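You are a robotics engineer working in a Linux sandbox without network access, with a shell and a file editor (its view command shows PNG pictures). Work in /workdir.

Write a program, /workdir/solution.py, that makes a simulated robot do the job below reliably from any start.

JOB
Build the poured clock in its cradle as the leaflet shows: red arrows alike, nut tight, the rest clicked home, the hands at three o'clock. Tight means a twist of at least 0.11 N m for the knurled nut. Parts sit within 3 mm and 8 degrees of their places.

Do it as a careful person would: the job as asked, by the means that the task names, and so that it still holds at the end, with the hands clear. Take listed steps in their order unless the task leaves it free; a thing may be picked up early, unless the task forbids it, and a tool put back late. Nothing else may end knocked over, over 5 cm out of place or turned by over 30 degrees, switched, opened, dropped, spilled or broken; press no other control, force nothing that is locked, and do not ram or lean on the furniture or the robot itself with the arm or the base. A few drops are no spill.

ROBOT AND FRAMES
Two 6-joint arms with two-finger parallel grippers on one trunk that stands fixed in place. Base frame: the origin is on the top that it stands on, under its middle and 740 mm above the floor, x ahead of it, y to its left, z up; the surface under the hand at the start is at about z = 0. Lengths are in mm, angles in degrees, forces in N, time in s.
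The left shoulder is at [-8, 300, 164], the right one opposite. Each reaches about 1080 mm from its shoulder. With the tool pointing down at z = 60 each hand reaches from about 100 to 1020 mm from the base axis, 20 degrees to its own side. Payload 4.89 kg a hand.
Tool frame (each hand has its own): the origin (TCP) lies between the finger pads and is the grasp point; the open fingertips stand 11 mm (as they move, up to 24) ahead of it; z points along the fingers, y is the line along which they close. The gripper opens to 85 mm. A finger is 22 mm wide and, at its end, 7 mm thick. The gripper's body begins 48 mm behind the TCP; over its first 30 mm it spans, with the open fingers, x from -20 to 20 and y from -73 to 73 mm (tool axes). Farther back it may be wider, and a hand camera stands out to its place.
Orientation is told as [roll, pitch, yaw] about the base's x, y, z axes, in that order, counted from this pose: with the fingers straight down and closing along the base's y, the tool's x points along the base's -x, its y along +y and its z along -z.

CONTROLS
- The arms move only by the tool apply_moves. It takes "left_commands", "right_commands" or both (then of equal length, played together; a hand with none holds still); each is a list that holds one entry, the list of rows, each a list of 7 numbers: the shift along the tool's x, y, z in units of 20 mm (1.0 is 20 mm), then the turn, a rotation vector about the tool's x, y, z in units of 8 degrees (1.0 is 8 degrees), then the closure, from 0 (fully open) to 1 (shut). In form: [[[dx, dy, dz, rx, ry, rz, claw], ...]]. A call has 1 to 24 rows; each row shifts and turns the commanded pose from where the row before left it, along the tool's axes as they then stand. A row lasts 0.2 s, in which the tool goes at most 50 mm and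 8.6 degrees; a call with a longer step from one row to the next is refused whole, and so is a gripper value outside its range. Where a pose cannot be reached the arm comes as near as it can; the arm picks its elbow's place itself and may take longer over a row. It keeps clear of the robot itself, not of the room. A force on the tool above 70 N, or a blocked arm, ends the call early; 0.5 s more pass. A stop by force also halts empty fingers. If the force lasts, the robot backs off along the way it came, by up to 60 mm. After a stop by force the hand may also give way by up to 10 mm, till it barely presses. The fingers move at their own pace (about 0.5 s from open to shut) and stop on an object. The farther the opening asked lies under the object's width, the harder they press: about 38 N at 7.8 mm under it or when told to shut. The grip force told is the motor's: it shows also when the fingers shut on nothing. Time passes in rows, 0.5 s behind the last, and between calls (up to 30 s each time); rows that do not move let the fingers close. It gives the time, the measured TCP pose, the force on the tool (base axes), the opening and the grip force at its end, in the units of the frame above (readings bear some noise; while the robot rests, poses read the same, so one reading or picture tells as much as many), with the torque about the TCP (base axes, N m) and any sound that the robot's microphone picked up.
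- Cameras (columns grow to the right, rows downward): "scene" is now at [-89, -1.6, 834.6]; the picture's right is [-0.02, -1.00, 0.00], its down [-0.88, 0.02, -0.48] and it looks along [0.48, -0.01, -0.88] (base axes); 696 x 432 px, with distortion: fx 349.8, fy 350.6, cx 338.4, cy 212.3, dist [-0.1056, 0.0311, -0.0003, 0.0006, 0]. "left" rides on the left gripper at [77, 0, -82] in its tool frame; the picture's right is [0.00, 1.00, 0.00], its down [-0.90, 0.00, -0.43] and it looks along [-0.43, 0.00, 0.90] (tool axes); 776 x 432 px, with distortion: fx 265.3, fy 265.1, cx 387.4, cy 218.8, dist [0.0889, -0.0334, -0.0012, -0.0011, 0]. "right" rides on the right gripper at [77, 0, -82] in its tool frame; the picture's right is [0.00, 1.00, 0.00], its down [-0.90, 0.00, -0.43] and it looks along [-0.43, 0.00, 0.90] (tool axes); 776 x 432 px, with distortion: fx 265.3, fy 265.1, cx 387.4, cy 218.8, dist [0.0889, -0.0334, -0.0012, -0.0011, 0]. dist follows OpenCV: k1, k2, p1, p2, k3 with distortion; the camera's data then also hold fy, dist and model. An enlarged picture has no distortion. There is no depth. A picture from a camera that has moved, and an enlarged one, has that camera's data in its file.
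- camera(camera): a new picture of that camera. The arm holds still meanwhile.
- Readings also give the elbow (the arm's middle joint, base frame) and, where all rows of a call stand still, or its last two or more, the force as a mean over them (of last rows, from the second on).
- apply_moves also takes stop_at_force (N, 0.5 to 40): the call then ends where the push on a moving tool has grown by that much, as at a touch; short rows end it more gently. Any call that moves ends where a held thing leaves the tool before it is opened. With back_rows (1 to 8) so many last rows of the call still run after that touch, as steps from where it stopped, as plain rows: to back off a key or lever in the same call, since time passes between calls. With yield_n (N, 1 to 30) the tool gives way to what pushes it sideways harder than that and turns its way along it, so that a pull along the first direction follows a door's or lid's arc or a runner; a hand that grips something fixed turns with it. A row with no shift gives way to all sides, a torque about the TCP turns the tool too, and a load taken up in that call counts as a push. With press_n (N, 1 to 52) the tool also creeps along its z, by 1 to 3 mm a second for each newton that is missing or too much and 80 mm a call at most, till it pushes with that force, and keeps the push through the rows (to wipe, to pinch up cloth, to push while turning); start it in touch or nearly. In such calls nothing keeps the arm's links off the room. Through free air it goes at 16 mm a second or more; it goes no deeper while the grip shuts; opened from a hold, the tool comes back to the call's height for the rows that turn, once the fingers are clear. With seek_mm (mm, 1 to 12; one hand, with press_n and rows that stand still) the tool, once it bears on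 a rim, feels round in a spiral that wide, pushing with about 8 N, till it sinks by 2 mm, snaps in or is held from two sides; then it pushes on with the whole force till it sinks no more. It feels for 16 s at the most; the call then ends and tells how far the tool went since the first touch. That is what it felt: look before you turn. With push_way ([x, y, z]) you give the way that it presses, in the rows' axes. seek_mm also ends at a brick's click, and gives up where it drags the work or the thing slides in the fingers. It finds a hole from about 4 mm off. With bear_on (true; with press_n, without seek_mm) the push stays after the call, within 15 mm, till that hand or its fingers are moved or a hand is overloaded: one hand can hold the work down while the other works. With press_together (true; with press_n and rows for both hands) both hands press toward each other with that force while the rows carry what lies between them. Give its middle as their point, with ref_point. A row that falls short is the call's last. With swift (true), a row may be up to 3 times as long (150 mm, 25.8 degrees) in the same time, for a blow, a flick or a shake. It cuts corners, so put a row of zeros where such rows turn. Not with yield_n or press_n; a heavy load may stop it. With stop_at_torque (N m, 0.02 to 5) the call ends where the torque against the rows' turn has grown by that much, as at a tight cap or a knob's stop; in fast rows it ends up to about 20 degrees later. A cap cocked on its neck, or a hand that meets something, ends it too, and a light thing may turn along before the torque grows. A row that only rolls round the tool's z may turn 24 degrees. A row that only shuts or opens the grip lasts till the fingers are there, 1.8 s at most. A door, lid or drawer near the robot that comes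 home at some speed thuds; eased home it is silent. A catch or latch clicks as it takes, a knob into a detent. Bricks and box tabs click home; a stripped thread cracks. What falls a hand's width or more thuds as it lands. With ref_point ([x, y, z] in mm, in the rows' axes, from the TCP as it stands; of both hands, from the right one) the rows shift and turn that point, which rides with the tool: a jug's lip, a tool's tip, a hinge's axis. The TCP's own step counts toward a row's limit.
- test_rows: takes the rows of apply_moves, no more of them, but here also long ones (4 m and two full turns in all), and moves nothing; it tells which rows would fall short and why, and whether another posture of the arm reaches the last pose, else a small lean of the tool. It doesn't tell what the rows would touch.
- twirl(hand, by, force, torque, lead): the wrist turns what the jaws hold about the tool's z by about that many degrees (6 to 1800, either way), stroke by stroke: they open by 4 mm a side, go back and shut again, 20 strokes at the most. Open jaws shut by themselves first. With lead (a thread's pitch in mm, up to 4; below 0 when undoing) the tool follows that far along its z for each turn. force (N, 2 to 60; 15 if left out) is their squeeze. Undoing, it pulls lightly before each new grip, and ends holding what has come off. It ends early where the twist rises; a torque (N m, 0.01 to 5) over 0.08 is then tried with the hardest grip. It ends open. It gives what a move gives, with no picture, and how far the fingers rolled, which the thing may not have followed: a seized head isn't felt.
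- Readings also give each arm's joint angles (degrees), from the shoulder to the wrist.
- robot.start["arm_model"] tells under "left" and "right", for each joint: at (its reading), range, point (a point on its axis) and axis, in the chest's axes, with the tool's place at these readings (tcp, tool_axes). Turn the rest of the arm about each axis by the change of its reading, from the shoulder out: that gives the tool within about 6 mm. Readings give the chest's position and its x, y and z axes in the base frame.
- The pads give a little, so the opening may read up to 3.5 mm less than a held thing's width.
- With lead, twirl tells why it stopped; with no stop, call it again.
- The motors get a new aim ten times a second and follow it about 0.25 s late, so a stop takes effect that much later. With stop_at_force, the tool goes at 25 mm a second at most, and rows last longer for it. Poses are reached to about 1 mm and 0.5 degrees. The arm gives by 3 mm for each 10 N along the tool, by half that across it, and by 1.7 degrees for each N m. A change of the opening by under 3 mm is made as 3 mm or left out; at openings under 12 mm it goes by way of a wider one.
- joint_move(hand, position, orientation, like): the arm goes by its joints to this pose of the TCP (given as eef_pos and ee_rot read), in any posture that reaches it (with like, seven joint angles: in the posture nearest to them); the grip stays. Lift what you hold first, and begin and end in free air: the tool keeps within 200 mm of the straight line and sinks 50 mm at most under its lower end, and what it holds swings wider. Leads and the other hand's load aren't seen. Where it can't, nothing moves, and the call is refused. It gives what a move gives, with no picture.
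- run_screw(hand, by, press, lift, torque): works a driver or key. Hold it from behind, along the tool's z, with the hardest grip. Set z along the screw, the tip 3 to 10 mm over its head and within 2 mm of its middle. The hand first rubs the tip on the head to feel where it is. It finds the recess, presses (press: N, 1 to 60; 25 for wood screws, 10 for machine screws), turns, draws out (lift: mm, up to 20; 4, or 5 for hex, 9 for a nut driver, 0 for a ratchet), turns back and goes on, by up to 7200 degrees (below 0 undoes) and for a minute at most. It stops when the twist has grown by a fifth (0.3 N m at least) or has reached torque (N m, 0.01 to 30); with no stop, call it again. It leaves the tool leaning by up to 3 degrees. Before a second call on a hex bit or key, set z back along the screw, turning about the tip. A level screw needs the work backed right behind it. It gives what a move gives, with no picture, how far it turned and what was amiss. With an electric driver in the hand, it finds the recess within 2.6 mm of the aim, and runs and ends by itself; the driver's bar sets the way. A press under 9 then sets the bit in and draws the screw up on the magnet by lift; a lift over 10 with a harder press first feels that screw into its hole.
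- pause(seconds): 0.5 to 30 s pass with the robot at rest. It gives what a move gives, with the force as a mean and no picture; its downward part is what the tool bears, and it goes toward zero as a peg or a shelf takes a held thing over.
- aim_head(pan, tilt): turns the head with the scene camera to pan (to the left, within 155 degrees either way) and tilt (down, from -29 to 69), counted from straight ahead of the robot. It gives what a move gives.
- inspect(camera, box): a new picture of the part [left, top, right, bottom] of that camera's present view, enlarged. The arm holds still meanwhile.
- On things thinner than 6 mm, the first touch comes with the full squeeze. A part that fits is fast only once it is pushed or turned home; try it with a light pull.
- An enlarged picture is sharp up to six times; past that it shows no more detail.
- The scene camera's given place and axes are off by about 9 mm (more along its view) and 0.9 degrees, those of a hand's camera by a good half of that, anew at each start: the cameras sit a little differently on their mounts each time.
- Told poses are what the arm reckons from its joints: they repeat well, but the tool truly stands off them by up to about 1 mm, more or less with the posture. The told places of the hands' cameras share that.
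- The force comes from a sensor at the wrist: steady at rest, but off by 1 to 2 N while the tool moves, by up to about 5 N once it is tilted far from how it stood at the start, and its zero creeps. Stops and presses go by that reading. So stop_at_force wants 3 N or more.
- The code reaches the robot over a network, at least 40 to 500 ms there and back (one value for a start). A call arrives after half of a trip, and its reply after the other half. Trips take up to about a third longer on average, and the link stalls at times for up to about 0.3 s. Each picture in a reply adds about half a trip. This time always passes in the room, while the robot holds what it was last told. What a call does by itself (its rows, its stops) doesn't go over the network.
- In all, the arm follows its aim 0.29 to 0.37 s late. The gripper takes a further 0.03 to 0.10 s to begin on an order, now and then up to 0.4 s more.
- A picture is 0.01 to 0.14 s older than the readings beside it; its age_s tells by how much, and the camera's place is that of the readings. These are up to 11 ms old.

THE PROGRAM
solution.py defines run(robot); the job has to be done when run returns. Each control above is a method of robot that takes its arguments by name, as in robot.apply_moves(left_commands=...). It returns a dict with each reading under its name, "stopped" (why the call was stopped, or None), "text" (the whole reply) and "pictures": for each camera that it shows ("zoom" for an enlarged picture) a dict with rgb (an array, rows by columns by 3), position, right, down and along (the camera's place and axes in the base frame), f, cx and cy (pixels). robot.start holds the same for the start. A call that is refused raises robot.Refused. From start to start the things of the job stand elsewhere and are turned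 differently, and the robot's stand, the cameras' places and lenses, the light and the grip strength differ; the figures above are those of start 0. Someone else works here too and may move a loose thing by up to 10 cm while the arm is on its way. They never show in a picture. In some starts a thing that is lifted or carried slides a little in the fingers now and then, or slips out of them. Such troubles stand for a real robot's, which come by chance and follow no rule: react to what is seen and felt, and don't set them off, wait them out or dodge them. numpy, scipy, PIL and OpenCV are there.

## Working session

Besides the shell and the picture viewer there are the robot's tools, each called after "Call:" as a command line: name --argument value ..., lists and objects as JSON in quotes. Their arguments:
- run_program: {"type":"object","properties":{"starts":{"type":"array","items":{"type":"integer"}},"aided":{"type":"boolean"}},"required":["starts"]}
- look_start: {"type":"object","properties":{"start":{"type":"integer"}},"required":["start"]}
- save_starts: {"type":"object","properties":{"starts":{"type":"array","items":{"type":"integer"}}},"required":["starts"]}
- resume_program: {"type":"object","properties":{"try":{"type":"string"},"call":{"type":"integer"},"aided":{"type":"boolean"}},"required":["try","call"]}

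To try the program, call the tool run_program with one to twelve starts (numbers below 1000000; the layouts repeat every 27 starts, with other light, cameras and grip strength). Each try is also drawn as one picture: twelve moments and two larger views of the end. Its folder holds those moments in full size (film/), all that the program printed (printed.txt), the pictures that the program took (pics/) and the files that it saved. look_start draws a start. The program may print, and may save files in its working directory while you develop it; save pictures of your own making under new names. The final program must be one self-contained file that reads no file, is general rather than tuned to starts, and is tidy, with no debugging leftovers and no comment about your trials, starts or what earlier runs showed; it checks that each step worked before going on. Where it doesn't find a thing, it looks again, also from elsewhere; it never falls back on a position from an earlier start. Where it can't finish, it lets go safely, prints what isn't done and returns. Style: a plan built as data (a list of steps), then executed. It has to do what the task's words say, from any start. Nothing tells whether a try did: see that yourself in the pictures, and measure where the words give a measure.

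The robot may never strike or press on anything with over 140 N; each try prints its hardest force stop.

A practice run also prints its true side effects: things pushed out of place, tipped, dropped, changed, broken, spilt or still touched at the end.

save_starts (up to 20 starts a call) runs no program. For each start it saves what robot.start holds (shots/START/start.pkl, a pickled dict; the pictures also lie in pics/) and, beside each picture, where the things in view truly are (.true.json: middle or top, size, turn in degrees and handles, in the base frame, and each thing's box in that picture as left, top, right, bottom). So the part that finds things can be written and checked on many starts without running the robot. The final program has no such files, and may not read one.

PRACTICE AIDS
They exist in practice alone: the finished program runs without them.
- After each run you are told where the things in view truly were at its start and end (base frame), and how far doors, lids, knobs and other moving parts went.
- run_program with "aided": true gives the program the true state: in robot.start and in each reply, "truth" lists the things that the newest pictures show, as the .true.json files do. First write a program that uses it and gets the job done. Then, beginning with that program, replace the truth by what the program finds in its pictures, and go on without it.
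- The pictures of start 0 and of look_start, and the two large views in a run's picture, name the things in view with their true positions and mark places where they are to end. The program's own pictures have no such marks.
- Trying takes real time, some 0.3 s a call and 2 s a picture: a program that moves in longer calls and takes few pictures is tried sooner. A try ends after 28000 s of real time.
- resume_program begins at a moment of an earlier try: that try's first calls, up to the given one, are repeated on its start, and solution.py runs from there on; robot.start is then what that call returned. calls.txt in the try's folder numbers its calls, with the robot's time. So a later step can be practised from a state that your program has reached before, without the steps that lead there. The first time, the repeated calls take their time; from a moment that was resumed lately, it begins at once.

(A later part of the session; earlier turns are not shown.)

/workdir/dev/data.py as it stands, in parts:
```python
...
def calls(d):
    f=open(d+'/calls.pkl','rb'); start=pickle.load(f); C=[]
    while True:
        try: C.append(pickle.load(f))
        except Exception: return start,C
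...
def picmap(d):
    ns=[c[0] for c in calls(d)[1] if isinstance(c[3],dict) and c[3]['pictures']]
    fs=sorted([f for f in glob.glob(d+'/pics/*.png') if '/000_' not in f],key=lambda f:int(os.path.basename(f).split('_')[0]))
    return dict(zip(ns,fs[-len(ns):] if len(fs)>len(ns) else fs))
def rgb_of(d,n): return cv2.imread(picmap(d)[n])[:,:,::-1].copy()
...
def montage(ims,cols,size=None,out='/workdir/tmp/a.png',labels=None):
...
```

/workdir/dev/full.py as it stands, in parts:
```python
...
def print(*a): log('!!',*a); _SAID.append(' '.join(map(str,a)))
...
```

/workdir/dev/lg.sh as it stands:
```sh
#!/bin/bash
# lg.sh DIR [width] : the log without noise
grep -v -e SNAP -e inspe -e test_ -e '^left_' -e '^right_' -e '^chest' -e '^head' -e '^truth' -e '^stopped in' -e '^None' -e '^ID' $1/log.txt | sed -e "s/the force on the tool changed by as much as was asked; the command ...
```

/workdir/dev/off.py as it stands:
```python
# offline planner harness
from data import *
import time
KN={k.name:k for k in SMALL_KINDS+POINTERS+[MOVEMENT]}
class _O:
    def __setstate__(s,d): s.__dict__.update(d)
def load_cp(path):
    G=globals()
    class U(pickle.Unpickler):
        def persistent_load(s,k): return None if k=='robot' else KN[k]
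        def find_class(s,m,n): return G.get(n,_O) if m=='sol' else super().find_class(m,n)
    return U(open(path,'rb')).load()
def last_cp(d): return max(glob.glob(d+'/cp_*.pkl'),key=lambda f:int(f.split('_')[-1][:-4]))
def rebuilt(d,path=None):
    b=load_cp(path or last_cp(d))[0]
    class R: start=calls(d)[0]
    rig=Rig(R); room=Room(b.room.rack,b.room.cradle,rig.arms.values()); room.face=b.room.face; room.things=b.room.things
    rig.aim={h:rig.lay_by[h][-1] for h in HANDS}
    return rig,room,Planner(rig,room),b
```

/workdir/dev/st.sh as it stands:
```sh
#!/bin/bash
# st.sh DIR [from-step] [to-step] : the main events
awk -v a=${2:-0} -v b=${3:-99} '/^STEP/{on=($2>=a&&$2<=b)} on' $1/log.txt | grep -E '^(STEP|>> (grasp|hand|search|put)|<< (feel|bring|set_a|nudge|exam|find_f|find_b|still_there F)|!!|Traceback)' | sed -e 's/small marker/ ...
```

Call:
run_program --starts '[71,73,74,76,77,78,80,82,91,92,95,97]'

```text
start 71: the program ran to its end; ended at 2097 s after 1084 calls; force stops 0; side effects: none; picture: runs/033_start71/film.png
truly, at the start (base frame, mm): clock movement middle [152.0, -57.0, 28.0], turned 26.0 degrees; poured clock face middle [306.0, 172.0, 65.0], turned -52.0 degrees; dial washer middle [433.0, -316.0, 10.0], turned -102.0 degrees; large hour marker middle [484.0, -162.0, 8.0], turned -29.0 degrees; large hour marker middle [489.0, -81.0, 8.0], turned -166.0 degrees; large hour marker middle [374.0, -402.0, 8.0], turned 94.0 degrees; small hour marker middle [171.0, -130.0, 7.0], turned -39.0 degrees; small hour marker middle [214.0, -118.0, 7.0], turned 173.0 degrees; small hour marker middle [391.0, -490.0, 7.0], turned -47.0 degrees; small hour marker middle [302.0, -30.0, 16.0], turned -6.0 degrees; small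 hour marker middle [196.0, 117.0, 7.0], turned 107.0 degrees; small hour marker middle [422.0, -61.0, 16.0], turned 26.0 degrees; small hour marker middle [308.0, -375.0, 11.0], turned 141.0 degrees; small hour marker middle [313.0, -89.0, 16.0], turned -107.0 degrees; short hour hand middle [399.0, -237.0, 15.0], turned -91.0 degrees; long minute hand middle [460.0, -240.0, 15.0], turned 180.0 degrees
truly, at the end (base frame, mm): poured clock face middle [361.0, -40.0, 64.0], turned -87.0 degrees; dial washer middle [361.0, -40.0, 70.0], turned -103.0 degrees; knurled nut middle [361.0, -40.0, 76.0], turned -76.0 degrees; large hour marker middle [364.0, -120.0, 70.0], turned 132.0 degrees; large hour marker middle [281.0, -43.0, 70.0], turned -36.0 degrees; large hour marker middle [357.0, 40.0, 70.0], turned -163.0 degrees; large hour marker middle [441.0, -36.0, 70.0], turned 91.0 degrees; small hour marker middle [432.0, -76.0, 70.0], turned -84.0 degrees; small hour marker middle [404.0, -107.0, 70.0], turned -89.0 degrees; small hour marker middle [324.0, -111.0, 70.0], turned -90.0 degrees; small hour marker middle [290.0, -3.0, 70.0], turned 109.0 degrees; small hour marker middle [397.0, 31.0, 70.0], turned 80.0 degrees; small hour marker middle [428.0, 4.0, 70.0], turned 100.0 degrees; small hour marker middle [293.0, -83.0, 70.0], turned 109.0 degrees; small hour marker middle [317.0, 28.0, 70.0], turned 70.0 degrees; short hour hand middle [362.0, -56.0, 85.0], turned -87.0 degrees
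DONE
real 2506 s

start 73: the program ran to its end; ended at 3436 s after 1801 calls; force stops 0; side effects: none; picture: runs/033_start73/film.png
truly, at the start (base frame, mm): clock movement middle [80.0, 157.0, 28.0], turned -177.0 degrees; poured clock face middle [349.0, 352.0, 65.0], turned -53.0 degrees; dial washer middle [366.0, -215.0, 14.0], turned -93.0 degrees; knurled nut middle [65.0, -82.0, 4.0], turned -8.0 degrees; large hour marker middle [405.0, 194.0, 8.0], turned -41.0 degrees; large hour marker middle [364.0, -319.0, 8.0], turned 139.0 degrees; large hour marker middle [183.0, 19.0, 8.0], turned -120.0 degrees; large hour marker middle [453.0, 31.0, 8.0], turned -78.0 degrees; small hour marker middle [412.0, -214.0, 11.0], turned -105.0 degrees; small hour marker middle [411.0, -45.0, 7.0], turned 77.0 degrees; small hour marker middle [86.0, -250.0, 7.0], turned -73.0 degrees; small hour marker middle [176.0, -196.0, 7.0], turned -150.0 degrees; small hour marker middle [158.0, -65.0, 7.0], turned -120.0 degrees; small hour marker middle [464.0, -77.0, 7.0], turned 95.0 degrees; small hour marker middle [373.0, 29.0, 16.0], turned -96.0 degrees; short hour hand middle [358.0, -147.0, 15.0], turned -95.0 degrees
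truly, at the end (base frame, mm): poured clock face middle [310.0, 59.0, 64.0], turned -90.0 degrees; dial washer middle [310.0, 59.0, 70.0], turned -98.0 degrees; knurled nut middle [310.0, 60.0, 76.0], turned -39.0 degrees; large hour marker middle [230.0, 60.0, 70.0], turned -36.0 degrees; large hour marker middle [310.0, 139.0, 70.0], turned 130.0 degrees; large hour marker middle [309.0, -21.0, 70.0], turned -120.0 degrees; large hour marker middle [390.0, 59.0, 70.0], turned -92.0 degrees; small hour marker middle [349.0, -10.0, 70.0], turned -84.0 degrees; small hour marker middle [270.0, 129.0, 70.0], turned 109.0 degrees; small hour marker middle [379.0, 99.0, 70.0], turned 91.0 degrees; small hour marker middle [379.0, 19.0, 70.0], turned -91.0 degrees; small hour marker middle [269.0, -10.0, 70.0], turned -70.0 degrees; small hour marker middle [350.0, 128.0, 70.0], turned 113.0 degrees; short hour hand middle [358.0, -147.0, 15.0], turned -95.0 degrees; long minute hand middle [410.0, -140.0, 15.0], turned 180.0 degrees; centre cap middle [169.0, 160.0, 5.0], turned 85.0 degrees

CAP
real 4176 s

start 74: the program ran to its end; ended at 3157 s after 1512 calls; force stops 0; side effects: none; picture: runs/033_start74/film.png
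truly, at the start (base frame, mm): clock movement middle [67.0, 160.0, 28.0], turned 7.0 degrees; poured clock face middle [321.0, 253.0, 65.0], turned -18.0 degrees; dial washer middle [310.0, -265.0, 14.0], turned -90.0 degrees; knurled nut middle [367.0, -373.0, 4.0], turned 158.0 degrees; large hour marker middle [244.0, -36.0, 17.0], turned 92.0 degrees; large hour marker middle [70.0, -79.0, 8.0], turned 153.0 degrees; large hour marker middle [95.0, -215.0, 8.0], turned 48.0 degrees; large hour marker middle [396.0, 132.0, 8.0], turned -122.0 degrees; small hour marker middle [112.0, -57.0, 7.0], turned -172.0 degrees; small hour marker middle [397.0, 45.0, 7.0], turned -114.0 degrees; small hour marker middle [389.0, -9.0, 7.0], turned -56.0 degrees; small hour marker middle [297.0, 121.0, 8.0], turned 91.0 degrees; small hour marker middle [268.0, 67.0, 16.0], turned -45.0 degrees; small hour marker middle [371.0, -81.0, 7.0], turned -164.0 degrees; small hour marker middle [182.0, 1.0, 16.0], turned 40.0 degrees; small hour marker middle [218.0, 176.0, 7.0], turned 58.0 degrees
truly, at the end (base frame, mm): poured clock face middle [261.0, 10.0, 64.0], turned -90.0 degrees; dial washer middle [261.0, 11.0, 70.0], turned -90.0 degrees; knurled nut middle [261.0, 11.0, 76.0], turned 133.0 degrees; large hour marker middle [181.0, 10.0, 70.0], turned -19.0 degrees; large hour marker middle [260.0, 90.0, 70.0], turned -35.0 degrees; large hour marker middle [261.0, -70.0, 70.0], turned 42.0 degrees; large hour marker middle [341.0, 11.0, 70.0], turned -127.0 degrees; small hour marker middle [192.0, -30.0, 70.0], turned 115.0 degrees; small hour marker middle [191.0, 50.0, 70.0], turned 111.0 degrees; small hour marker middle [221.0, -59.0, 70.0], turned -86.0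 degrees; small hour marker middle [330.0, 51.0, 70.0], turned -100.0 degrees; small hour marker middle [220.0, 80.0, 70.0], turned 46.0 degrees; small hour marker middle [330.0, -29.0, 70.0], turned 71.0 degrees; small hour marker middle [301.0, -59.0, 70.0], turned -160.0 degrees; small hour marker middle [300.0, 80.0, 70.0], turned 95.0 degrees; short hour hand middle [261.0, -5.0, 85.0], turned -89.0 degrees
fell short | the fingers did not get hold of the large mar | a part slipped out of the fingers | a part slipped out of the fingers | the small marker is no longer in the fingers | DONE
real 3527 s

start 76: the program ran to its end; ended at 2501 s after 1197 calls; force stops 0; side effects: none; picture: runs/033_start76/film.png
truly, at the start (base frame, mm): clock movement middle [187.0, 288.0, 28.0], turned 135.0 degrees; poured clock face middle [396.0, 519.0, 65.0], turned -41.0 degrees; dial washer middle [410.0, -65.0, 14.0], turned -90.0 degrees; knurled nut middle [55.0, 84.0, 4.0], turned 112.0 degrees; large hour marker middle [200.0, 190.0, 8.0], turned 48.0 degrees; large hour marker middle [107.0, 109.0, 8.0], turned -86.0 degrees; large hour marker middle [437.0, -134.0, 8.0], turned 103.0 degrees; large hour marker middle [404.0, 98.0, 8.0], turned -142.0 degrees; small hour marker middle [267.0, -163.0, 11.0], turned -22.0 degrees; small hour marker middle [207.0, 94.0, 7.0], turned 21.0 degrees; small hour marker middle [250.0, 177.0, 7.0], turned 19.0 degrees; small hour marker middle [495.0, 260.0, 7.0], turned 107.0 degrees; small hour marker middle [366.0, -145.0, 7.0], turned -41.0 degrees; small hour marker middle [303.0, 185.0, 16.0], turned 119.0 degrees; small hour marker middle [286.0, 115.0, 7.0], turned 165.0 degrees;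 small hour marker middle [239.0, 128.0, 7.0], turned -157.0 degrees
truly, at the end (base frame, mm): poured clock face middle [360.0, 210.0, 64.0], turned -91.0 degrees; dial washer middle [360.0, 210.0, 70.0], turned -93.0 degrees; knurled nut middle [360.0, 210.0, 76.0], turned -110.0 degrees; large hour marker middle [359.0, 130.0, 70.0], turned 38.0 degrees; large hour marker middle [440.0, 208.0, 70.0], turned -79.0 degrees; large hour marker middle [362.0, 290.0, 70.0], turned 114.0 degrees; large hour marker middle [280.0, 211.0, 70.0], turned -88.0 degrees; small hour marker middle [290.0, 171.0, 70.0], turned -80.0 degrees; small hour marker middle [430.0, 249.0, 70.0], turned 100.0 degrees; small hour marker middle [319.0, 141.0, 70.0], turned -117.0 degrees; small hour marker middle [292.0, 251.0, 70.0], turned -116.0 degrees; small hour marker middle [429.0, 169.0, 70.0], turned -84.0 degrees; small hour marker middle [399.0, 140.0, 70.0], turned -110.0 degrees; small hour marker middle [321.0, 280.0, 70.0], turned 71.0 degrees; small hour marker middle [401.0, 278.0, 70.0], turned 100.0 degrees; short hour hand middle [360.0, 194.0, 85.0], turned -91.0 degrees
fell short | a part slipped out of the fingers | a part slipped out of the fingers | DONE
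real 2901 s

start 77: the program ran to its end; ended at 2536 s after 1270 calls; force stops 0; side effects: none; picture: runs/033_start77/film.png
truly, at the start (base frame, mm): clock movement middle [177.0, 191.0, 28.0], turned 147.0 degrees; poured clock face middle [382.0, 358.0, 65.0], turned -63.0 degrees; dial washer middle [366.0, -201.0, 10.0], turned -95.0 degrees; knurled nut middle [308.0, -357.0, 4.0], turned 96.0 degrees; large hour marker middle [374.0, 139.0, 17.0], turned 9.0 degrees; large hour marker middle [183.0, -18.0, 8.0], turned -32.0 degrees; large hour marker middle [270.0, 207.0, 8.0], turned 114.0 degrees; large hour marker middle [155.0, 84.0, 8.0], turned 169.0 degrees; small hour marker middle [182.0, -183.0, 7.0], turned -111.0 degrees; small hour marker middle [8.0, -122.0, 7.0], turned -40.0 degrees; small hour marker middle [255.0, -413.0, 7.0], turned 57.0 degrees; small hour marker middle [364.0, 48.0, 16.0], turned 96.0 degrees; small hour marker middle [466.0, 85.0, 7.0], turned 63.0 degrees; small hour marker middle [456.0, -51.0, 7.0], turned -135.0 degrees; small hour marker middle [161.0, -15.0, 7.0], turned -10.0 degrees; small hour marker middle [439.0, -191.0, 10.0], turned 94.0 degrees
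truly, at the end (base frame, mm): poured clock face middle [310.0, 59.0, 64.0], turned -89.0 degrees; dial washer middle [310.0, 59.0, 70.0], turned -4.0 degrees; knurled nut middle [310.0, 59.0, 76.0], turned 98.0 degrees; large hour marker middle [230.0, 58.0, 70.0], turned -72.0 degrees; large hour marker middle [309.0, 139.0, 70.0], turned 140.0 degrees; large hour marker middle [390.0, 60.0, 70.0], turned 106.0 degrees; large hour marker middle [311.0, -21.0, 70.0], turned 160.0 degrees; small hour marker middle [349.0, 129.0, 70.0], turned -81.0 degrees; small hour marker middle [351.0, -10.0, 70.0], turned -87.0 degrees; small hour marker middle [240.0, 98.0, 70.0], turned -65.0 degrees; small hour marker middle [241.0, 18.0, 70.0], turned -62.0 degrees; small hour marker middle [269.0, 128.0, 70.0], turned 110.0 degrees; small hour marker middle [271.0, -11.0, 70.0], turned -90.0 degrees; small hour marker middle [379.0, 100.0, 70.0], turned -90.0 degrees; small hour marker middle [380.0, 20.0, 70.0], turned -79.0 degrees; short hour hand middle [310.0, 43.0, 85.0], turned -89.0 degrees
the movement is no longer where it was | DONE
real 2923 s

start 78: the program ran to its end; ended at 1164 s after 784 calls; force stops 0; side effects: none; picture: runs/033_start78/film.png
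truly, at the start (base frame, mm): clock movement middle [150.0, 249.0, 28.0], turned 171.0 degrees; poured clock face middle [399.0, 266.0, 65.0], turned -50.0 degrees; dial washer middle [431.0, -213.0, 11.0], turned -89.0 degrees; knurled nut middle [164.0, -252.0, 4.0], turned -154.0 degrees; large hour marker middle [381.0, 121.0, 17.0], turned -121.0 degrees; large hour marker middle [204.0, -199.0, 8.0], turned -72.0 degrees; large hour marker middle [259.0, -27.0, 8.0], turned -117.0 degrees; large hour marker middle [331.0, 14.0, 17.0], turned -123.0 degrees; small hour marker middle [419.0, 92.0, 16.0], turned 52.0 degrees; small hour marker middle [472.0, -277.0, 7.0], turned 129.0 degrees; short hour hand middle [410.0, -130.0, 15.0], turned -90.0 degrees; long minute hand middle [460.0, -140.0, 15.0], turned 180.0 degrees; leaflet middle [645.0, 32.0, 133.0], turned -90.0 degrees; drying block middle [399.0, 266.0, 30.0], turned -100.0 degrees
truly, at the end (base frame, mm): clock movement middle [360.0, 60.0, 72.0], turned 0.0 degrees; poured clock face middle [424.0, 251.0, 47.0], turned -53.0 degrees; dial washer middle [431.0, -213.0, 11.0], turned -89.0 degrees; knurled nut middle [164.0, -252.0, 4.0], turned -154.0 degrees; large hour marker middle [220.0, 159.0, 8.0], turned -62.0 degrees; large hour marker middle [204.0, -199.0, 8.0], turned -72.0 degrees; large hour marker middle [259.0, -27.0, 8.0], turned -117.0 degrees; large hour marker middle [200.0, -1.0, 8.0], turned 177.0 degrees; small hour marker middle [306.0, -283.0, 11.0], turned -70.0 degrees; small hour marker middle [239.0, 219.0, 6.0], turned -180.0 degrees; small hour marker middle [472.0, -277.0, 7.0], turned 129.0 degrees; small hour marker middle [190.0, -270.0, 7.0], turned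 -20.0 degrees; short hour hand middle [410.0, -130.0, 15.0], turned -90.0 degrees; long minute hand middle [460.0, -140.0, 15.0], turned 180.0 degrees; centre cap middle [187.0, -313.0, 5.0], turned -134.0 degrees
s nowhere to be seen | the face is nowhere to be seen | the face is nowhere to be seen | the face is nowhere to be seen | the face is nowhere to be seen | the face is nowhere to be seen | GAVE UP at 3
real 1357 s

start 80: the program ran to its end; ended at 3009 s after 1470 calls; force stops 0; side effects: none; picture: runs/033_start80/film.png
truly, at the start (base frame, mm): clock movement middle [365.0, 306.0, 28.0], turned -9.0 degrees; poured clock face middle [380.0, 410.0, 65.0], turned -35.0 degrees; dial washer middle [407.0, -171.0, 13.0], turned -93.0 degrees; knurled nut middle [413.0, -259.0, 4.0], turned -164.0 degrees; large hour marker middle [281.0, 222.0, 8.0], turned -155.0 degrees; large hour marker middle [153.0, -235.0, 8.0], turned -165.0 degrees; large hour marker middle [238.0, 87.0, 8.0], turned -119.0 degrees; large hour marker middle [339.0, 158.0, 17.0], turned 145.0 degrees; small hour marker middle [177.0, 139.0, 7.0], turned 155.0 degrees; small hour marker middle [403.0, 151.0, 16.0], turned 41.0 degrees; small hour marker middle [558.0, -165.0, 7.0], turned -179.0 degrees; small hour marker middle [401.0, -220.0, 7.0], turned 38.0 degrees; small hour marker middle [367.0, -255.0, 7.0], turned -175.0 degrees; small hour marker middle [451.0, -157.0, 11.0], turned 16.0 degrees; small hour marker middle [249.0, -338.0, 7.0], turned 85.0 degrees; small hour marker middle [526.0, 135.0, 7.0], turned 38.0 degrees
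truly, at the end (base frame, mm): clock movement middle [360.0, 110.0, 72.0], turned 1.0 degrees; poured clock face middle [360.0, 110.0, 64.0], turned -86.0 degrees; dial washer middle [360.0, 111.0, 70.0], turned 3.0 degrees; knurled nut middle [360.0, 110.0, 76.0], turned -164.0 degrees; large hour marker middle [366.0, 30.0, 70.0], turned -119.0 degrees; large hour marker middle [440.0, 116.0, 70.0], turned -159.0 degrees; large hour marker middle [281.0, 105.0, 70.0], turned -113.0 degrees; large hour marker middle [355.0, 190.0, 70.0], turned 59.0 degrees; small hour marker middle [427.0, 155.0, 70.0], turned -116.0 degrees; small hour marker middle [558.0, -165.0, 7.0], turned -179.0 degrees; small hour marker middle [325.0, 38.0, 70.0], turned -86.0 degrees; small hour marker middle [432.0, 75.0, 70.0], turned -89.0 degrees; small hour marker middle [405.0, 44.0, 70.0], turned -84.0 degrees; small hour marker middle [526.0, 135.0, 7.0], turned 38.0 degrees; short hour hand middle [415.0, -97.0, 15.0], turned -87.0 degrees; long minute hand middle [460.0, -90.0, 15.0], turned 180.0 degrees
a part slipped out of the fingers
CAP
real 3666 s

start 82: the program ran to its end; ended at 2406 s after 1259 calls; force stops 0; side effects: none; picture: runs/033_start82/film.png
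truly, at the start (base frame, mm): clock movement middle [214.0, 264.0, 28.0], turned 114.0 degrees; poured clock face middle [425.0, 372.0, 65.0], turned -40.0 degrees; dial washer middle [410.0, -165.0, 14.0], turned -90.0 degrees; knurled nut middle [188.0, -199.0, 4.0], turned 172.0 degrees; large hour marker middle [168.0, 73.0, 8.0], turned 171.0 degrees; large hour marker middle [513.0, -130.0, 8.0], turned 60.0 degrees; large hour marker middle [429.0, -342.0, 8.0], turned 143.0 degrees; large hour marker middle [241.0, -161.0, 9.0], turned -90.0 degrees; small hour marker middle [501.0, 22.0, 7.0], turned -179.0 degrees; small hour marker middle [139.0, -191.0, 7.0], turned -60.0 degrees; small hour marker middle [330.0, 3.0, 7.0], turned 150.0 degrees; small hour marker middle [438.0, -230.0, 7.0], turned 38.0 degrees; small hour marker middle [327.0, -199.0, 6.0], turned 47.0 degrees; small hour marker middle [409.0, 127.0, 16.0], turned 93.0 degrees; small hour marker middle [362.0, 168.0, 16.0], turned -138.0 degrees; short hour hand middle [410.0, -80.0, 15.0], turned -90.0 degrees
truly, at the end (base frame, mm): poured clock face middle [361.0, 111.0, 64.0], turned -92.0 degrees; dial washer middle [361.0, 111.0, 70.0], turned -93.0 degrees; knurled nut middle [361.0, 111.0, 76.0], turned 151.0 degrees; large hour marker middle [441.0, 108.0, 70.0], turned 178.0 degrees; large hour marker middle [363.0, 191.0, 70.0], turned 62.0 degrees; large hour marker middle [358.0, 31.0, 70.0], turned 138.0 degrees; large hour marker middle [281.0, 114.0, 70.0], turned 130.0 degrees; small hour marker middle [403.0, 179.0, 70.0], turned 90.0 degrees; small hour marker middle [323.0, 182.0, 70.0], turned 101.0 degrees; small hour marker middle [431.0, 149.0, 70.0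], turned 80.0 degrees; small hour marker middle [398.0, 40.0, 70.0], turned -80.0 degrees; small hour marker middle [428.0, 69.0, 70.0], turned -100.0 degrees; small hour marker middle [293.0, 153.0, 70.0], turned -11.0 degrees; small hour marker middle [318.0, 43.0, 70.0], turned -60.0 degrees; small hour marker middle [290.0, 73.0, 70.0], turned -101.0 degrees; short hour hand middle [360.0, 95.0, 85.0], turned -93.0 degrees
fell short | the fingers did not get hold of the large mar | DONE
real 2751 s

start 91: the program ran to its end; ended at 3603 s after 1599 calls; force stops 0; side effects: none; picture: runs/033_start91/film.png
truly, at the start (base frame, mm): clock movement middle [248.0, 195.0, 28.0], turned 178.0 degrees; poured clock face middle [428.0, 232.0, 65.0], turned -25.0 degrees; dial washer middle [425.0, -263.0, 12.0], turned -84.0 degrees; knurled nut middle [269.0, -334.0, 8.0], turned -86.0 degrees; large hour marker middle [268.0, -93.0, 8.0], turned -141.0 degrees; large hour marker middle [274.0, -40.0, 17.0], turned -154.0 degrees; large hour marker middle [326.0, 66.0, 17.0], turned -124.0 degrees; small hour marker middle [509.0, 91.0, 7.0], turned -49.0 degrees; small hour marker middle [165.0, -194.0, 7.0], turned -4.0 degrees; small hour marker middle [420.0, -29.0, 16.0], turned -16.0 degrees; small hour marker middle [438.0, 10.0, 16.0], turned -113.0 degrees; small hour marker middle [186.0, -4.0, 7.0], turned 112.0 degrees; small hour marker middle [440.0, -432.0, 7.0], turned 47.0 degrees; small hour marker middle [530.0, -268.0, 7.0], turned -58.0 degrees; short hour hand middle [410.0, -180.0, 15.0], turned -90.0 degrees; long minute hand middle [460.0, -190.0, 15.0], turned 180.0 degrees
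truly, at the end (base frame, mm): clock movement middle [359.0, 9.0, 72.0], turned 180.0 degrees; poured clock face middle [360.0, 9.0, 64.0], turned -90.0 degrees; dial washer middle [359.0, 9.0, 70.0], turned -121.0 degrees; knurled nut middle [359.0, 9.0, 76.0], turned -85.0 degrees; large hour marker middle [360.0, 89.0, 70.0], turned -145.0 degrees; large hour marker middle [440.0, 8.0, 70.0], turned -137.0 degrees; large hour marker middle [280.0, 9.0, 70.0], turned -48.0 degrees; large hour marker middle [359.0, -71.0, 70.0], turned 161.0 degrees; small hour marker middle [320.0, 78.0, 70.0], turned 116.0 degrees; small hour marker middle [400.0, 78.0, 70.0], turned 100.0 degrees; small hour marker middle [429.0, 48.0, 70.0], turned -59.0 degrees; small hour marker middle [438.0, 10.0, 16.0], turned -113.0 degrees; small hour marker middle [319.0, -60.0, 70.0], turned -87.0 degrees; small hour marker middle [290.0, -31.0, 70.0], turned -42.0 degrees; small hour marker middle [429.0, -32.0, 70.0], turned -87.0 degrees; small hour marker middle [399.0, -61.0, 70.0], turned -90.0 degrees

CAP
real 3873 s

start 92: the program ran to its end; ended at 3412 s after 1446 calls; force stops 0; side effects: none; picture: runs/033_start92/film.png
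truly, at the start (base frame, mm): poured clock face middle [381.0, 339.0, 65.0], turned -38.0 degrees; dial washer middle [433.0, -164.0, 10.0], turned -99.0 degrees; knurled nut middle [244.0, -126.0, 4.0], turned 18.0 degrees; large hour marker middle [387.0, -351.0, 8.0], turned -6.0 degrees; large hour marker middle [100.0, 122.0, 8.0], turned -71.0 degrees; large hour marker middle [253.0, 8.0, 8.0], turned -18.0 degrees; large hour marker middle [398.0, -237.0, 8.0], turned 51.0 degrees; small hour marker middle [190.0, 89.0, 7.0], turned 142.0 degrees; small hour marker middle [498.0, -85.0, 6.0], turned -24.0 degrees; small hour marker middle [464.0, 196.0, 7.0], turned 177.0 degrees; small hour marker middle [92.0, -132.0, 7.0], turned -76.0 degrees; small hour marker middle [181.0, -43.0, 7.0], turned -158.0 degrees; small hour marker middle [402.0, -278.0, 7.0], turned 75.0 degrees; small hour marker middle [224.0, 75.0, 7.0], turned 83.0 degrees; short hour hand middle [410.0, -80.0, 15.0], turned -90.0 degrees; long minute hand middle [460.0, -90.0, 15.0], turned 180.0 degrees
truly, at the end (base frame, mm): poured clock face middle [360.0, 110.0, 64.0], turned -90.0 degrees; dial washer middle [360.0, 110.0, 70.0], turned -98.0 degrees; knurled nut middle [360.0, 110.0, 76.0], turned 19.0 degrees; large hour marker middle [359.0, 190.0, 70.0], turned -13.0 degrees; large hour marker middle [280.0, 110.0, 70.0], turned -13.0 degrees; large hour marker middle [361.0, 30.0, 70.0], turned -23.0 degrees; large hour marker middle [440.0, 111.0, 70.0], turned 48.0 degrees; small hour marker middle [399.0, 180.0, 70.0], turned 88.0 degrees; small hour marker middle [290.0, 150.0, 70.0], turned 172.0 degrees; small hour marker middle [429.0, 151.0, 70.0], turned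 80.0 degrees; small hour marker middle [291.0, 70.0, 70.0], turned -79.0 degrees; small hour marker middle [401.0, 42.0, 70.0], turned -101.0 degrees; small hour marker middle [321.0, 41.0, 70.0], turned -89.0 degrees; small hour marker middle [430.0, 71.0, 70.0], turned -101.0 degrees; small hour marker middle [319.0, 179.0, 70.0], turned 74.0 degrees; short hour hand middle [360.0, 94.0, 85.0], turned -88.0 degrees
the fingers did not get hold of the large mar | DONE
real 3565 s

start 95: the program ran to its end; ended at 2438 s after 1275 calls; force stops 0; side effects: none; picture: runs/033_start95/film.png
truly, at the start (base frame, mm): clock movement middle [226.0, 23.0, 28.0], turned -124.0 degrees; poured clock face middle [351.0, 333.0, 65.0], turned -56.0 degrees; dial washer middle [417.0, -161.0, 14.0], turned -74.0 degrees; knurled nut middle [314.0, -260.0, 8.0], turned 24.0 degrees; large hour marker middle [424.0, -19.0, 8.0], turned 63.0 degrees; large hour marker middle [419.0, -245.0, 8.0], turned -28.0 degrees; large hour marker middle [118.0, -129.0, 8.0], turned 69.0 degrees; large hour marker middle [193.0, -48.0, 8.0], turned 73.0 degrees; small hour marker middle [485.0, 162.0, 7.0], turned 162.0 degrees; small hour marker middle [362.0, -269.0, 7.0], turned -50.0 degrees; small hour marker middle [468.0, -176.0, 11.0], turned 111.0 degrees; small hour marker middle [148.0, -310.0, 7.0], turned -132.0 degrees; small hour marker middle [113.0, -65.0, 7.0], turned 129.0 degrees; small hour marker middle [429.0, 44.0, 16.0], turned 38.0 degrees; small hour marker middle [488.0, 248.0, 7.0], turned -122.0 degrees; short hour hand middle [413.0, -81.0, 15.0], turned -88.0 degrees
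truly, at the end (base frame, mm): clock movement middle [361.0, 109.0, 72.0], turned -90.0 degrees; poured clock face middle [361.0, 110.0, 64.0], turned -91.0 degrees; dial washer middle [361.0, 110.0, 70.0], turned -64.0 degrees; knurled nut middle [361.0, 109.0, 76.0], turned 30.0 degrees; large hour marker middle [281.0, 110.0, 70.0], turned 68.0 degrees; large hour marker middle [441.0, 109.0, 70.0], turned -23.0 degrees; large hour marker middle [360.0, 30.0, 70.0], turned 74.0 degrees; large hour marker middle [362.0, 190.0, 70.0], turned 84.0 degrees; small hour marker middle [320.0, 41.0, 70.0], turned -80.0 degrees; small hour marker middle [430.0, 69.0, 70.0], turned -92.0 degrees; small hour marker middle [292.0, 150.0, 70.0], turned -132.0 degrees; small hour marker middle [291.0, 70.0, 70.0], turned 12.0 degrees; small hour marker middle [430.0, 149.0, 70.0], turned -95.0 degrees; small hour marker middle [400.0, 40.0, 70.0], turned -93.0 degrees; small hour marker middle [401.0, 179.0, 70.0], turned 65.0 degrees; small hour marker middle [321.0, 179.0, 70.0], turned -101.0 degrees
fell short | a part slipped out of the fingers | a part slipped out of the fingers | a part slipped out of the fingers | a part slipped out of the fingers | DONE
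real 2766 s

start 97: the program ran to its end; ended at 2920 s after 1230 calls; force stops 0; side effects: none; picture: runs/033_start97/film.png
truly, at the start (base frame, mm): clock movement middle [199.0, 365.0, 28.0], turned -168.0 degrees; poured clock face middle [416.0, 399.0, 65.0], turned -34.0 degrees; dial washer middle [430.0, -69.0, 11.0], turned -100.0 degrees; knurled nut middle [466.0, -124.0, 4.0], turned -41.0 degrees; large hour marker middle [214.0, 137.0, 8.0], turned -161.0 degrees; large hour marker middle [105.0, -27.0, 8.0], turned -28.0 degrees; large hour marker middle [403.0, 88.0, 8.0], turned 99.0 degrees; large hour marker middle [434.0, 222.0, 17.0], turned -121.0 degrees; small hour marker middle [459.0, -272.0, 7.0], turned 24.0 degrees; small hour marker middle [381.0, 142.0, 16.0], turned 19.0 degrees; small hour marker middle [244.0, -155.0, 8.0], turned -158.0 degrees; small hour marker middle [162.0, -15.0, 7.0], turned 173.0 degrees; small hour marker middle [301.0, 77.0, 6.0], turned -95.0 degrees; small hour marker middle [254.0, -250.0, 7.0], turned 164.0 degrees; small hour marker middle [120.0, 98.0, 7.0], turned -57.0 degrees; small hour marker middle [226.0, -43.0, 7.0], turned 61.0 degrees
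truly, at the end (base frame, mm): poured clock face middle [359.0, 210.0, 64.0], turned -92.0 degrees; dial washer middle [359.0, 210.0, 70.0], turned -114.0 degrees; knurled nut middle [359.0, 210.0, 76.0], turned -47.0 degrees; large hour marker middle [356.0, 130.0, 70.0], turned -155.0 degrees; large hour marker middle [363.0, 290.0, 70.0], turned 174.0 degrees; large hour marker middle [439.0, 207.0, 70.0], turned 166.0 degrees; large hour marker middle [279.0, 213.0, 70.0], turned -81.0 degrees; small hour marker middle [292.0, 253.0, 70.0], turned -45.0 degrees; small hour marker middle [397.0, 139.0, 70.0], turned -173.0 degrees; small hour marker middle [289.0, 173.0, 70.0], turned -100.0 degrees; small hour marker middle [427.0, 167.0, 70.0], turned -102.0 degrees; small hour marker middle [322.0, 281.0, 70.0], turned 77.0 degrees; small hour marker middle [430.0, 247.0, 70.0], turned 89.0 degrees; small hour marker middle [402.0, 278.0, 70.0], turned 100.0 degrees; small hour marker middle [317.0, 142.0, 70.0], turned -84.0 degrees; short hour hand middle [359.0, 194.0, 85.0], turned -90.0 degrees
a part slipped out of the fingers | a part slipped out of the fingers | DONE
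real 3119 s
```

```bash
cd /workdir; dev/lg.sh runs/033_start78 200 | awk '/^STEP 3/{on=1} on' | sed -n 4,32p; echo; W=120 dev/st.sh runs/033_start91 1 1;  grep -a -E '^ID' runs/033_start91/log.txt | grep -a -E '\[4[234].\.. -?[0-9]?[0-9]\.. ' | head -30 | cut -c1-70
```

```text
315  R13 p[-123.9 -817.5 552.3] r[-0.2 -0.3 0.1] F[0.7 0.2 -0.7] g24.5/0 
317  L24 p[451.8 436.0 323.7] r[-0.1 -0.2 0.0] F[-0.1 0.0 0.6] g26.8/0 
318  L7 p[444.9 266.3 240.7] r[0.0 -0.2 0.0] F[0.1 -0.5 0.1] g26.8/0 
<< find_face [398.9 265.8 69.0] 39.8 12s
321  L24 p[20.7 858.6 550.3] r[0.0 -0.4 0.0] F[0.2 -0.3 0.3] g26.8/0 
322  L4 p[-126.5 818.7 549.7] r[0.1 -0.4 0.0] F[0.2 0.3 0.3] g26.8/0 
324  L24 p[406.1 477.2 262.8] r[0.1 0.2 -39.7] F[-0.2 0.2 0.4] g60.0/0 
325  L6 p[363.2 374.3 147.2] r[0.1 -0.2 -71.2] F[0.5 -0.3 0.2] g60.0/0 
327  R24 p[454.1 -414.5 342.8] r[-0.1 0.2 27.1] F[-0.1 1.3 0.4] g60.5/0 
328  R17 p[435.5 157.6 145.9] r[0.2 0.4 108.8] F[0.6 1.7 -0.1] g60.5/0 
332  L2 p[363.5 374.5 102.1] r[0.1 -0.2 -71.2] F[0.1 -0.1 0.6] g60.0/0 R2 p[436.2 157.6 101.4] r[0.2 0.4 108.8] F[0.2 1.1 0.3] g60.5/0 
333 {'saf': 6} L7 p[363.6 374.4 77.6] r[0.1 -0.2 -71.2] F[0.0 0.0 0.8] g60.0/0 R7 p[436.2 157.3 76.3] r[0.2 0.3 108.8] F[0.6 0.7 0.0] g60.5/0 
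334  L7 p[365.9 367.9 77.6] r[0.1 -0.2 -71.2] F[-0.1 0.1 0.4] g60.0/0 R7 p[434.2 163.8 76.4] r[0.2 0.3 108.8] F[0.7 0.9 0.1] g60.5/0 
335  L4 p[365.9 367.1 77.7] r[0.1 -0.2 -71.2] F[-0.8 1.9 0.4] g60.0/0 R4 p[434.6 164.2 76.8] r[0.3 0.2 108.6] F[1.8 -0.3 0.3] g60.0/0 
336  L4 p[367.2 364.4 78.1] r[0.1 -0.2 -71.3] F[-1.0 2.1 1.2] g60.0/0 R4 p[433.0 168.0 76.5] r[0.2 0.3 108.8] F[0.8 0.5 0.1] g60.5/0 
337  L3 p[367.2 363.6 78.0] r[0.1 -0.2 -71.3] F[-0.5 2.1 0.7] g60.0/0 R3 p[432.1 169.0 76.4] r[0.2 0.3 108.8] F[1.0 0.7 -0.5] g60.5/0 
338  L3 p[367.3 362.9 78.3] r[0.0 -0.2 -71.3] F[-0.6 3.2 3.0] g60.0/0 R3 p[432.0 169.9 76.3] r[0.2 0.3 108.8] F[0.9 1.3 0.1] g60.5/0 
339  L3 p[368.0 361.2 78.1] r[0.0 -0.2 -71.3] F[-1.5 2.4 2.6] g60.0/0 R3 p[432.1 171.1 76.3] r[0.2 0.4 108.8] F[0.8 1.4 0.1] g60.5/0 
340  L3 p[368.1 360.9 78.1] r[0.0 -0.2 -71.3] F[-0.9 3.4 3.1] g60.0/1 R3 p[431.0 171.1 76.5] r[0.2 0.3 108.8] F[0.9 1.1 0.0] g60.5/0 
341  L3 p[368.7 359.5 78.0] r[0.0 -0.2 -71.4] F[-1.6 3.0 3.5] g60.5/1 R3 p[430.9 172.1 76.4] r[0.2 0.3 108.8] F[0.7 0.8 -0.1] g60.5/0 
342  L3 p[368.8 358.7 78.1] r[0.1 -0.2 -71.3] F[-0.7 2.1 1.5] g60.0/1 R3 p[431.0 172.9 76.2] r[0.2 0.3 108.8] F[1.1 0.3 -0.3] g60.5/0 
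343  L7 p[363.5 373.6 77.3] r[0.1 -0.3 -71.2] F[0.2 -0.5 0.6] g60.0/0 R7 p[435.7 158.1 76.1] r[0.2 0.3 108.8] F[0.7 1.0 -0.4] g60.5/0 
344  L3 p[363.1 373.3 157.6] r[0.2 -0.2 -71.2] F[0.1 -0.1 0.0] g60.0/0 R3 p[435.1 158.3 156.4] r[0.2 0.3 108.8] F[0.9 1.3 -0.6] g60.5/0 
!! lay the face on it, red arrows alike: the hands get no hold on the face
346  L24 p[-16.6 853.8 548.8] r[-0.1 -0.5 0.1] F[0.2 0.1 0.3] g60.0/0 
347  L3 p[-125.9 818.8 548.8] r[0.0 -0.5 0.1] F[0.5 -0.1 0.3] g60.0/0 
349  R24 p[372.6 -728.8 468.1] r[-0.5 -0.1 0.4] F[0.7 1.0 -0.3] g60.5/0 
350  R14 p[-123.3 -817.9 552.3] r[-0.1 -0.1 -0.1] F[0.7 0.4 -0.2] g60.5/0 
>> find_face 

STEP 1 143 move aside what the face would cover real525 cpu73
ex lg [273.6 -40.2 17.2] t1 b6 fit0.85 14s
>> grasp right lg [273.6 -40.2 17.2] t1 b6 fit0.85 w18.0 gap27 skew0.0 lean0 held[0.0 -0.0 24.2] at[273.6 -40.2 40.2]
>> put_down right
<< set_aside True 20s
ex lg [325.2 65.9 17.6] t1 b16 fit0.79 43s
>> grasp left lg [325.2 65.9 17.6] t1 b16 fit0.79 w18.0 gap27 skew0.0 lean0 held[0.0 0.0 24.2] at[325.2 65.9 40.5]
>> put_down left
<< set_aside True 25s
ex sm [419.9 -28.9 15.5] t90 b163 fit0.57 18s
>> grasp right sm [419.9 -28.9 15.5] t90 b163 fit0.57 w13.0 gap22 skew0.0 lean0 held[-9.0 0.0 19.1] at[412.5 -26.7 34.6]
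>> put_down right
<< set_aside True 30s
ex None 20s
ID 1 [439.0 9.1 8.0] 5.3s
ID 1 small marker 0.43 [428.8 75.6 15.5] tilt90 8.0s
ID 1 small marker 0.47 [436.3 11.4 15.5] tilt90 6.9s
ID 1 [428.2 1.9 8.0] 3.4s
ID 1 small marker 0.45 [437.8 10.7 15.5] tilt90 6.3s
ID 1 [433.0 7.5 8.0] 6.0s
ID 1 [429.4 3.9 8.0] 6.4s
ID 2 [437.8 10.7 15.5] 5.5s
ID 1 [447.4 10.7 8.0] 4.6s
ID 2 [428.8 75.6 15.5] 2.0s
ID 1 small marker 0.54 [438.3 9.1 15.5] tilt90 3.5s
ID 1 [442.0 67.2 8.0] 2.2s
ID 2 [438.3 9.1 15.5] 2.1s
ID 1 [449.1 9.1 8.0] 3.1s
ID 1 [435.9 13.9 8.0] 1.7s
ID 1 [425.8 7.5 8.0] 2.9s
ID 1 [441.4 13.5 8.0] 2.4s
ID 1 small marker 0.42 [441.8 8.0 15.5] tilt90 3.6s
ID 1 [423.4 8.7 8.0] 4.0s
ID 2 [441.8 8.0 15.5] 1.0s
ID 1 small marker 0.48 [437.8 10.3 15.5] tilt90 1.2s
ID 1 [445.4 64.5 8.0] 0.5s
ID 1 [422.7 77.1 8.0] 1.8s
ID 1 [423.9 90.9 8.0] 0.6s
ID 1 [449.8 56.3 8.0] 1.4s
ID 1 [421.0 89.5 8.0] 1.1s
ID 1 [442.6 -49.7 8.0] 1.2s
ID 1 [433.0 -60.5 8.0] 0.8s
ID 1 small marker 0.43 [444.9 10.1 15.5] tilt90 1.0s
ID 1 [426.9 85.9 8.0] 1.1s
```

```bash
cd /workdir; ls runs/033_start78/film; cat > tmp/a.py <<'EOF'
from off import *
d='/workdir/runs/033_start78'
pm=picmap(d); ns=[n for n in pm if 316<n<362][:6]
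montage([rgb_of(d,n) for n in ns],3,(480,267),labels=ns)
for c in calls(d)[1]:
    if 332<=c[0]<=346 and isinstance(c[3],dict) and 'time_s' in c[3]: print(c[0],c[3]['time_s'],c[3].get('heard'),c[3]['left_wrist_torque'],c[3]['right_wrist_torque'])
EOF
dev/py ../tmp/a.py
```

```text
00_0s.png
01_39s.png
02_85s.png
03_132s.png
04_193s.png
05_272s.png
06_375s.png
07_522s.png
08_725s.png
09_850s.png
10_998s.png
11_1164s.png
332 552.8 None [0.01, 0.0, 0.02] [-0.16, 0.02, 0.03]
333 554.9 None [-0.01, -0.02, 0.02] [-0.1, 0.05, 0.04]
334 557.1 None [-0.03, -0.01, 0.0] [-0.07, 0.1, 0.02]
335 558.6 None [0.0, 0.01, 0.17] [-0.12, -0.06, -0.14]
336 560.1 None [-0.06, 0.02, -0.06] [-0.06, 0.12, 0.02]
337 561.4 None [-0.02, 0.04, -0.06] [-0.08, 0.11, 0.04]
338 562.7 None [-0.04, 0.14, -0.09] [-0.2, 0.08, 0.05]
339 564.0 None [-0.08, 0.0, -0.03] [-0.17, 0.1, 0.06]
340 565.4 None [-0.11, 0.03, -0.09] [-0.18, 0.16, 0.02]
341 566.7 None [-0.09, 0.1, -0.1] [-0.1, 0.1, 0.03]
342 568.0 None [-0.02, 0.01, -0.08] [-0.07, 0.14, 0.03]
343 570.1 None [0.08, 0.0, 0.01] [-0.16, 0.1, 0.03]
344 571.4 None [0.02, 0.01, 0.0] [-0.2, 0.13, 0.03]
346 577.1 None [-0.01, 0.02, 0.01] [-0.09, 0.09, 0.03]
```

View /workdir/tmp/a.png

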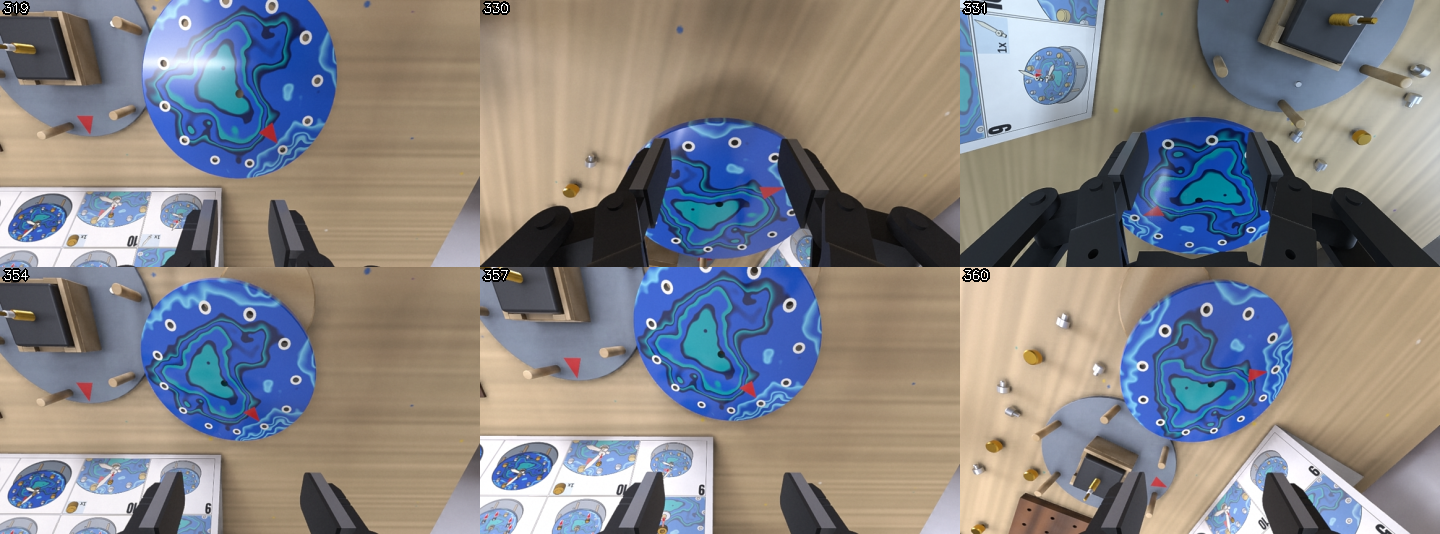

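```bash
cd /workdir; cp solution.py tmp/sol_033.py; cat > tmp/mk78.py <<'EOF'
from data import *
C={c[0]:c for c in calls('/workdir/runs/033_start78')[1]}
L=[C[n][2] for n in range(332,340)]
open('/workdir/solution.py','w').write(f'''
L={L!r}
def run(robot):
    def show(tag):
        T=robot.camera(camera="scene").get("truth",[])+robot.camera(camera="right").get("truth",[])
        print(tag,sorted({{(t["name"][:6],tuple(t["centre"]),t["tilt"]) for t in T if t["name"] in ("drying block","poured clock face")}}))
    show("0")
    for i,k in enumerate(L):
        o=robot.apply_moves(**k); show(f"{{332+i}} {{o['left_force']}}")
''')
EOF
dev/py ../tmp/mk78.py; W=130 dev/st.sh runs/033_start73 12 | grep -v -e '^<< bring' -e feel_top | tail -32 | cut -c1-110
```

```text
STEP 16 918 click sm 5 of 8 home real2450 cpu354
ex sm [411.2 -44.6 6.2] t90 b-106 fit0.50 13s
ex sm [86.5 -250.3 6.3] t90 b106 fit0.56 19s
ex sm [176.5 -195.8 6.3] t90 b32 fit0.52 15s
>> grasp left sm [176.5 -195.8 6.3] t90 b32 fit0.52 w6.0 gap15 skew0.0 lean0 held[13.0 -0.0 19.0] at[164.5 -20
>> hand_over left
STEP 17 981 click sm 6 of 8 home real2578 cpu365
ex sm [86.7 -250.2 6.3] t90 b106 fit0.56 8s
ex sm [411.2 -45.2 6.2] t90 b-105 fit0.59 19s
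ex None 15s
>> grasp left sm [86.7 -250.2 6.3] t90 b106 fit0.56 w14.7 gap24 skew2.2 lean0 held[-8.9 -1.0 19.1] at[83.4 -24
>> put_down left
<< set_aside True 30s
ex None 41s
ex sm [411.1 -45.1 6.2] t90 b-104 fit0.57 18s
ex sm [168.3 -37.5 6.2] t90 b-179 fit0.46 17s
>> grasp right sm [168.3 -37.5 6.2] t90 b-179 fit0.46 w6.0 gap15 skew0.0 lean0 held[13.0 0.0 19.0] at[182.5 -3
>> hand_over right
STEP 18 1106 click sm 7 of 8 home real2810 cpu402
ex sm [411.0 -45.1 6.3] t90 b-105 fit0.51 16s
ex None 33s
>> grasp right sm [411.0 -45.1 6.3] t90 b-105 fit0.51 w16.5 gap26 skew1.0 lean0 held[0.0 1.2 19.5] at[411.0 -4
>> put_down right
<< set_aside True 34s
ex sm [427.0 180.3 6.3] t90 b-92 fit0.52 21s
>> grasp left sm [427.0 180.3 6.3] t90 b-92 fit0.52 w6.0 gap15 skew0.0 lean0 held[13.0 0.0 19.0] at[427.4 194.
>> hand_over left
STEP 19 1187 click sm 8 of 8 home real2976 cpu421
>> search sm
ex None 10s
>> search sm
Traceback (most recent call last):
```

Call:
resume_program --try "033_start78" --call 331 --aided true

```text
start 78: the program ran to its end; ended at 567 s after 26 calls; force stops 0; side effects: clock dial is still touched; picture: runs/034_start78/film.png
truly, at the start (base frame, mm): clock movement middle [150.0, 249.0, 28.0], turned 171.0 degrees; poured clock face middle [399.0, 266.0, 65.0], turned -50.0 degrees; dial washer middle [431.0, -213.0, 11.0], turned -89.0 degrees; knurled nut middle [164.0, -252.0, 4.0], turned -154.0 degrees; large hour marker middle [381.0, 121.0, 17.0], turned -121.0 degrees; large hour marker middle [204.0, -199.0, 8.0], turned -72.0 degrees; large hour marker middle [259.0, -27.0, 8.0], turned -117.0 degrees; large hour marker middle [331.0, 14.0, 17.0], turned -123.0 degrees; small hour marker middle [419.0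, 92.0, 16.0], turned 52.0 degrees; small hour marker middle [472.0, -277.0, 7.0], turned 129.0 degrees; short hour hand middle [410.0, -130.0, 15.0], turned -90.0 degrees; long minute hand middle [460.0, -140.0, 15.0], turned 180.0 degrees; leaflet middle [645.0, 32.0, 133.0], turned -90.0 degrees; drying block middle [399.0, 266.0, 30.0], turned -100.0 degrees
truly, at the end (base frame, mm): clock movement middle [360.0, 60.0, 72.0], turned 0.0 degrees; poured clock face middle [400.0, 265.0, 65.0], turned -50.0 degrees; dial washer middle [431.0, -213.0, 11.0], turned -89.0 degrees; knurled nut middle [164.0, -252.0, 4.0], turned -154.0 degrees; large hour marker middle [220.0, 159.0, 8.0], turned -62.0 degrees; large hour marker middle [204.0, -199.0, 8.0], turned -72.0 degrees; large hour marker middle [259.0, -27.0, 8.0], turned -117.0 degrees; large hour marker middle [200.0, -1.0, 8.0], turned 177.0 degrees; small hour marker middle [192.0, 98.0, 7.0], turned 101.0 degrees; small hour marker middle [294.0, 184.0, 7.0], turned -97.0 degrees; small hour marker middle [239.0, 219.0, 6.0], turned -180.0 degrees; small hour marker middle [472.0, -277.0, 7.0], turned 129.0 degrees; small hour marker middle [211.0, 66.0, 7.0], turned -3.0 degrees; short hour hand middle [410.0, -130.0, 15.0], turned -90.0 degrees; long minute hand middle [460.0, -140.0, 15.0], turned 180.0 degrees; drying block middle [399.0, 266.0, 30.0], turned -100.0 degrees
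0 [('drying', (399.0, 266.0, 30.0), 0), ('poured', (399.0, 266.0, 65.0), 0)]
332 [0.1, -0.1, 0.3] [('poured', (399.0, 266.0, 65.0), 0)]
333 [0.1, -0.1, 0.9] [('drying', (399.0, 266.0, 30.0), 0), ('poured', (399.0, 266.0, 65.0), 0)]
334 [-0.2, 0.2, 0.6] [('drying', (399.0, 266.0, 30.0), 0), ('poured', (399.0, 266.0, 65.0), 0)]
335 [-0.8, 1.7, 0.7] [('drying', (399.0, 266.0, 30.0), 0), ('poured', (399.0, 265.0, 65.0), 0)]
336 [-3.5, 6.8, 0.9] [('drying', (399.0, 266.0, 30.0), 0), ('poured', (399.0, 265.0, 65.0), 0)]
337 [-4.2, 10.7, 1.2] [('drying', (399.0, 266.0, 30.0), 0), ('poured', (400.0, 265.0, 65.0), 0)]
338 [-4.8, 11.9, 1.0] [('drying', (399.0, 266.0, 30.0), 0), ('poured', (400.0, 265.0, 65.0), 0)]
339 [-6.6, 14.9, 1.6] [('drying', (399.0, 266.0, 30.0), 0), ('poured', (400.0, 265.0, 65.0), 0)]
```

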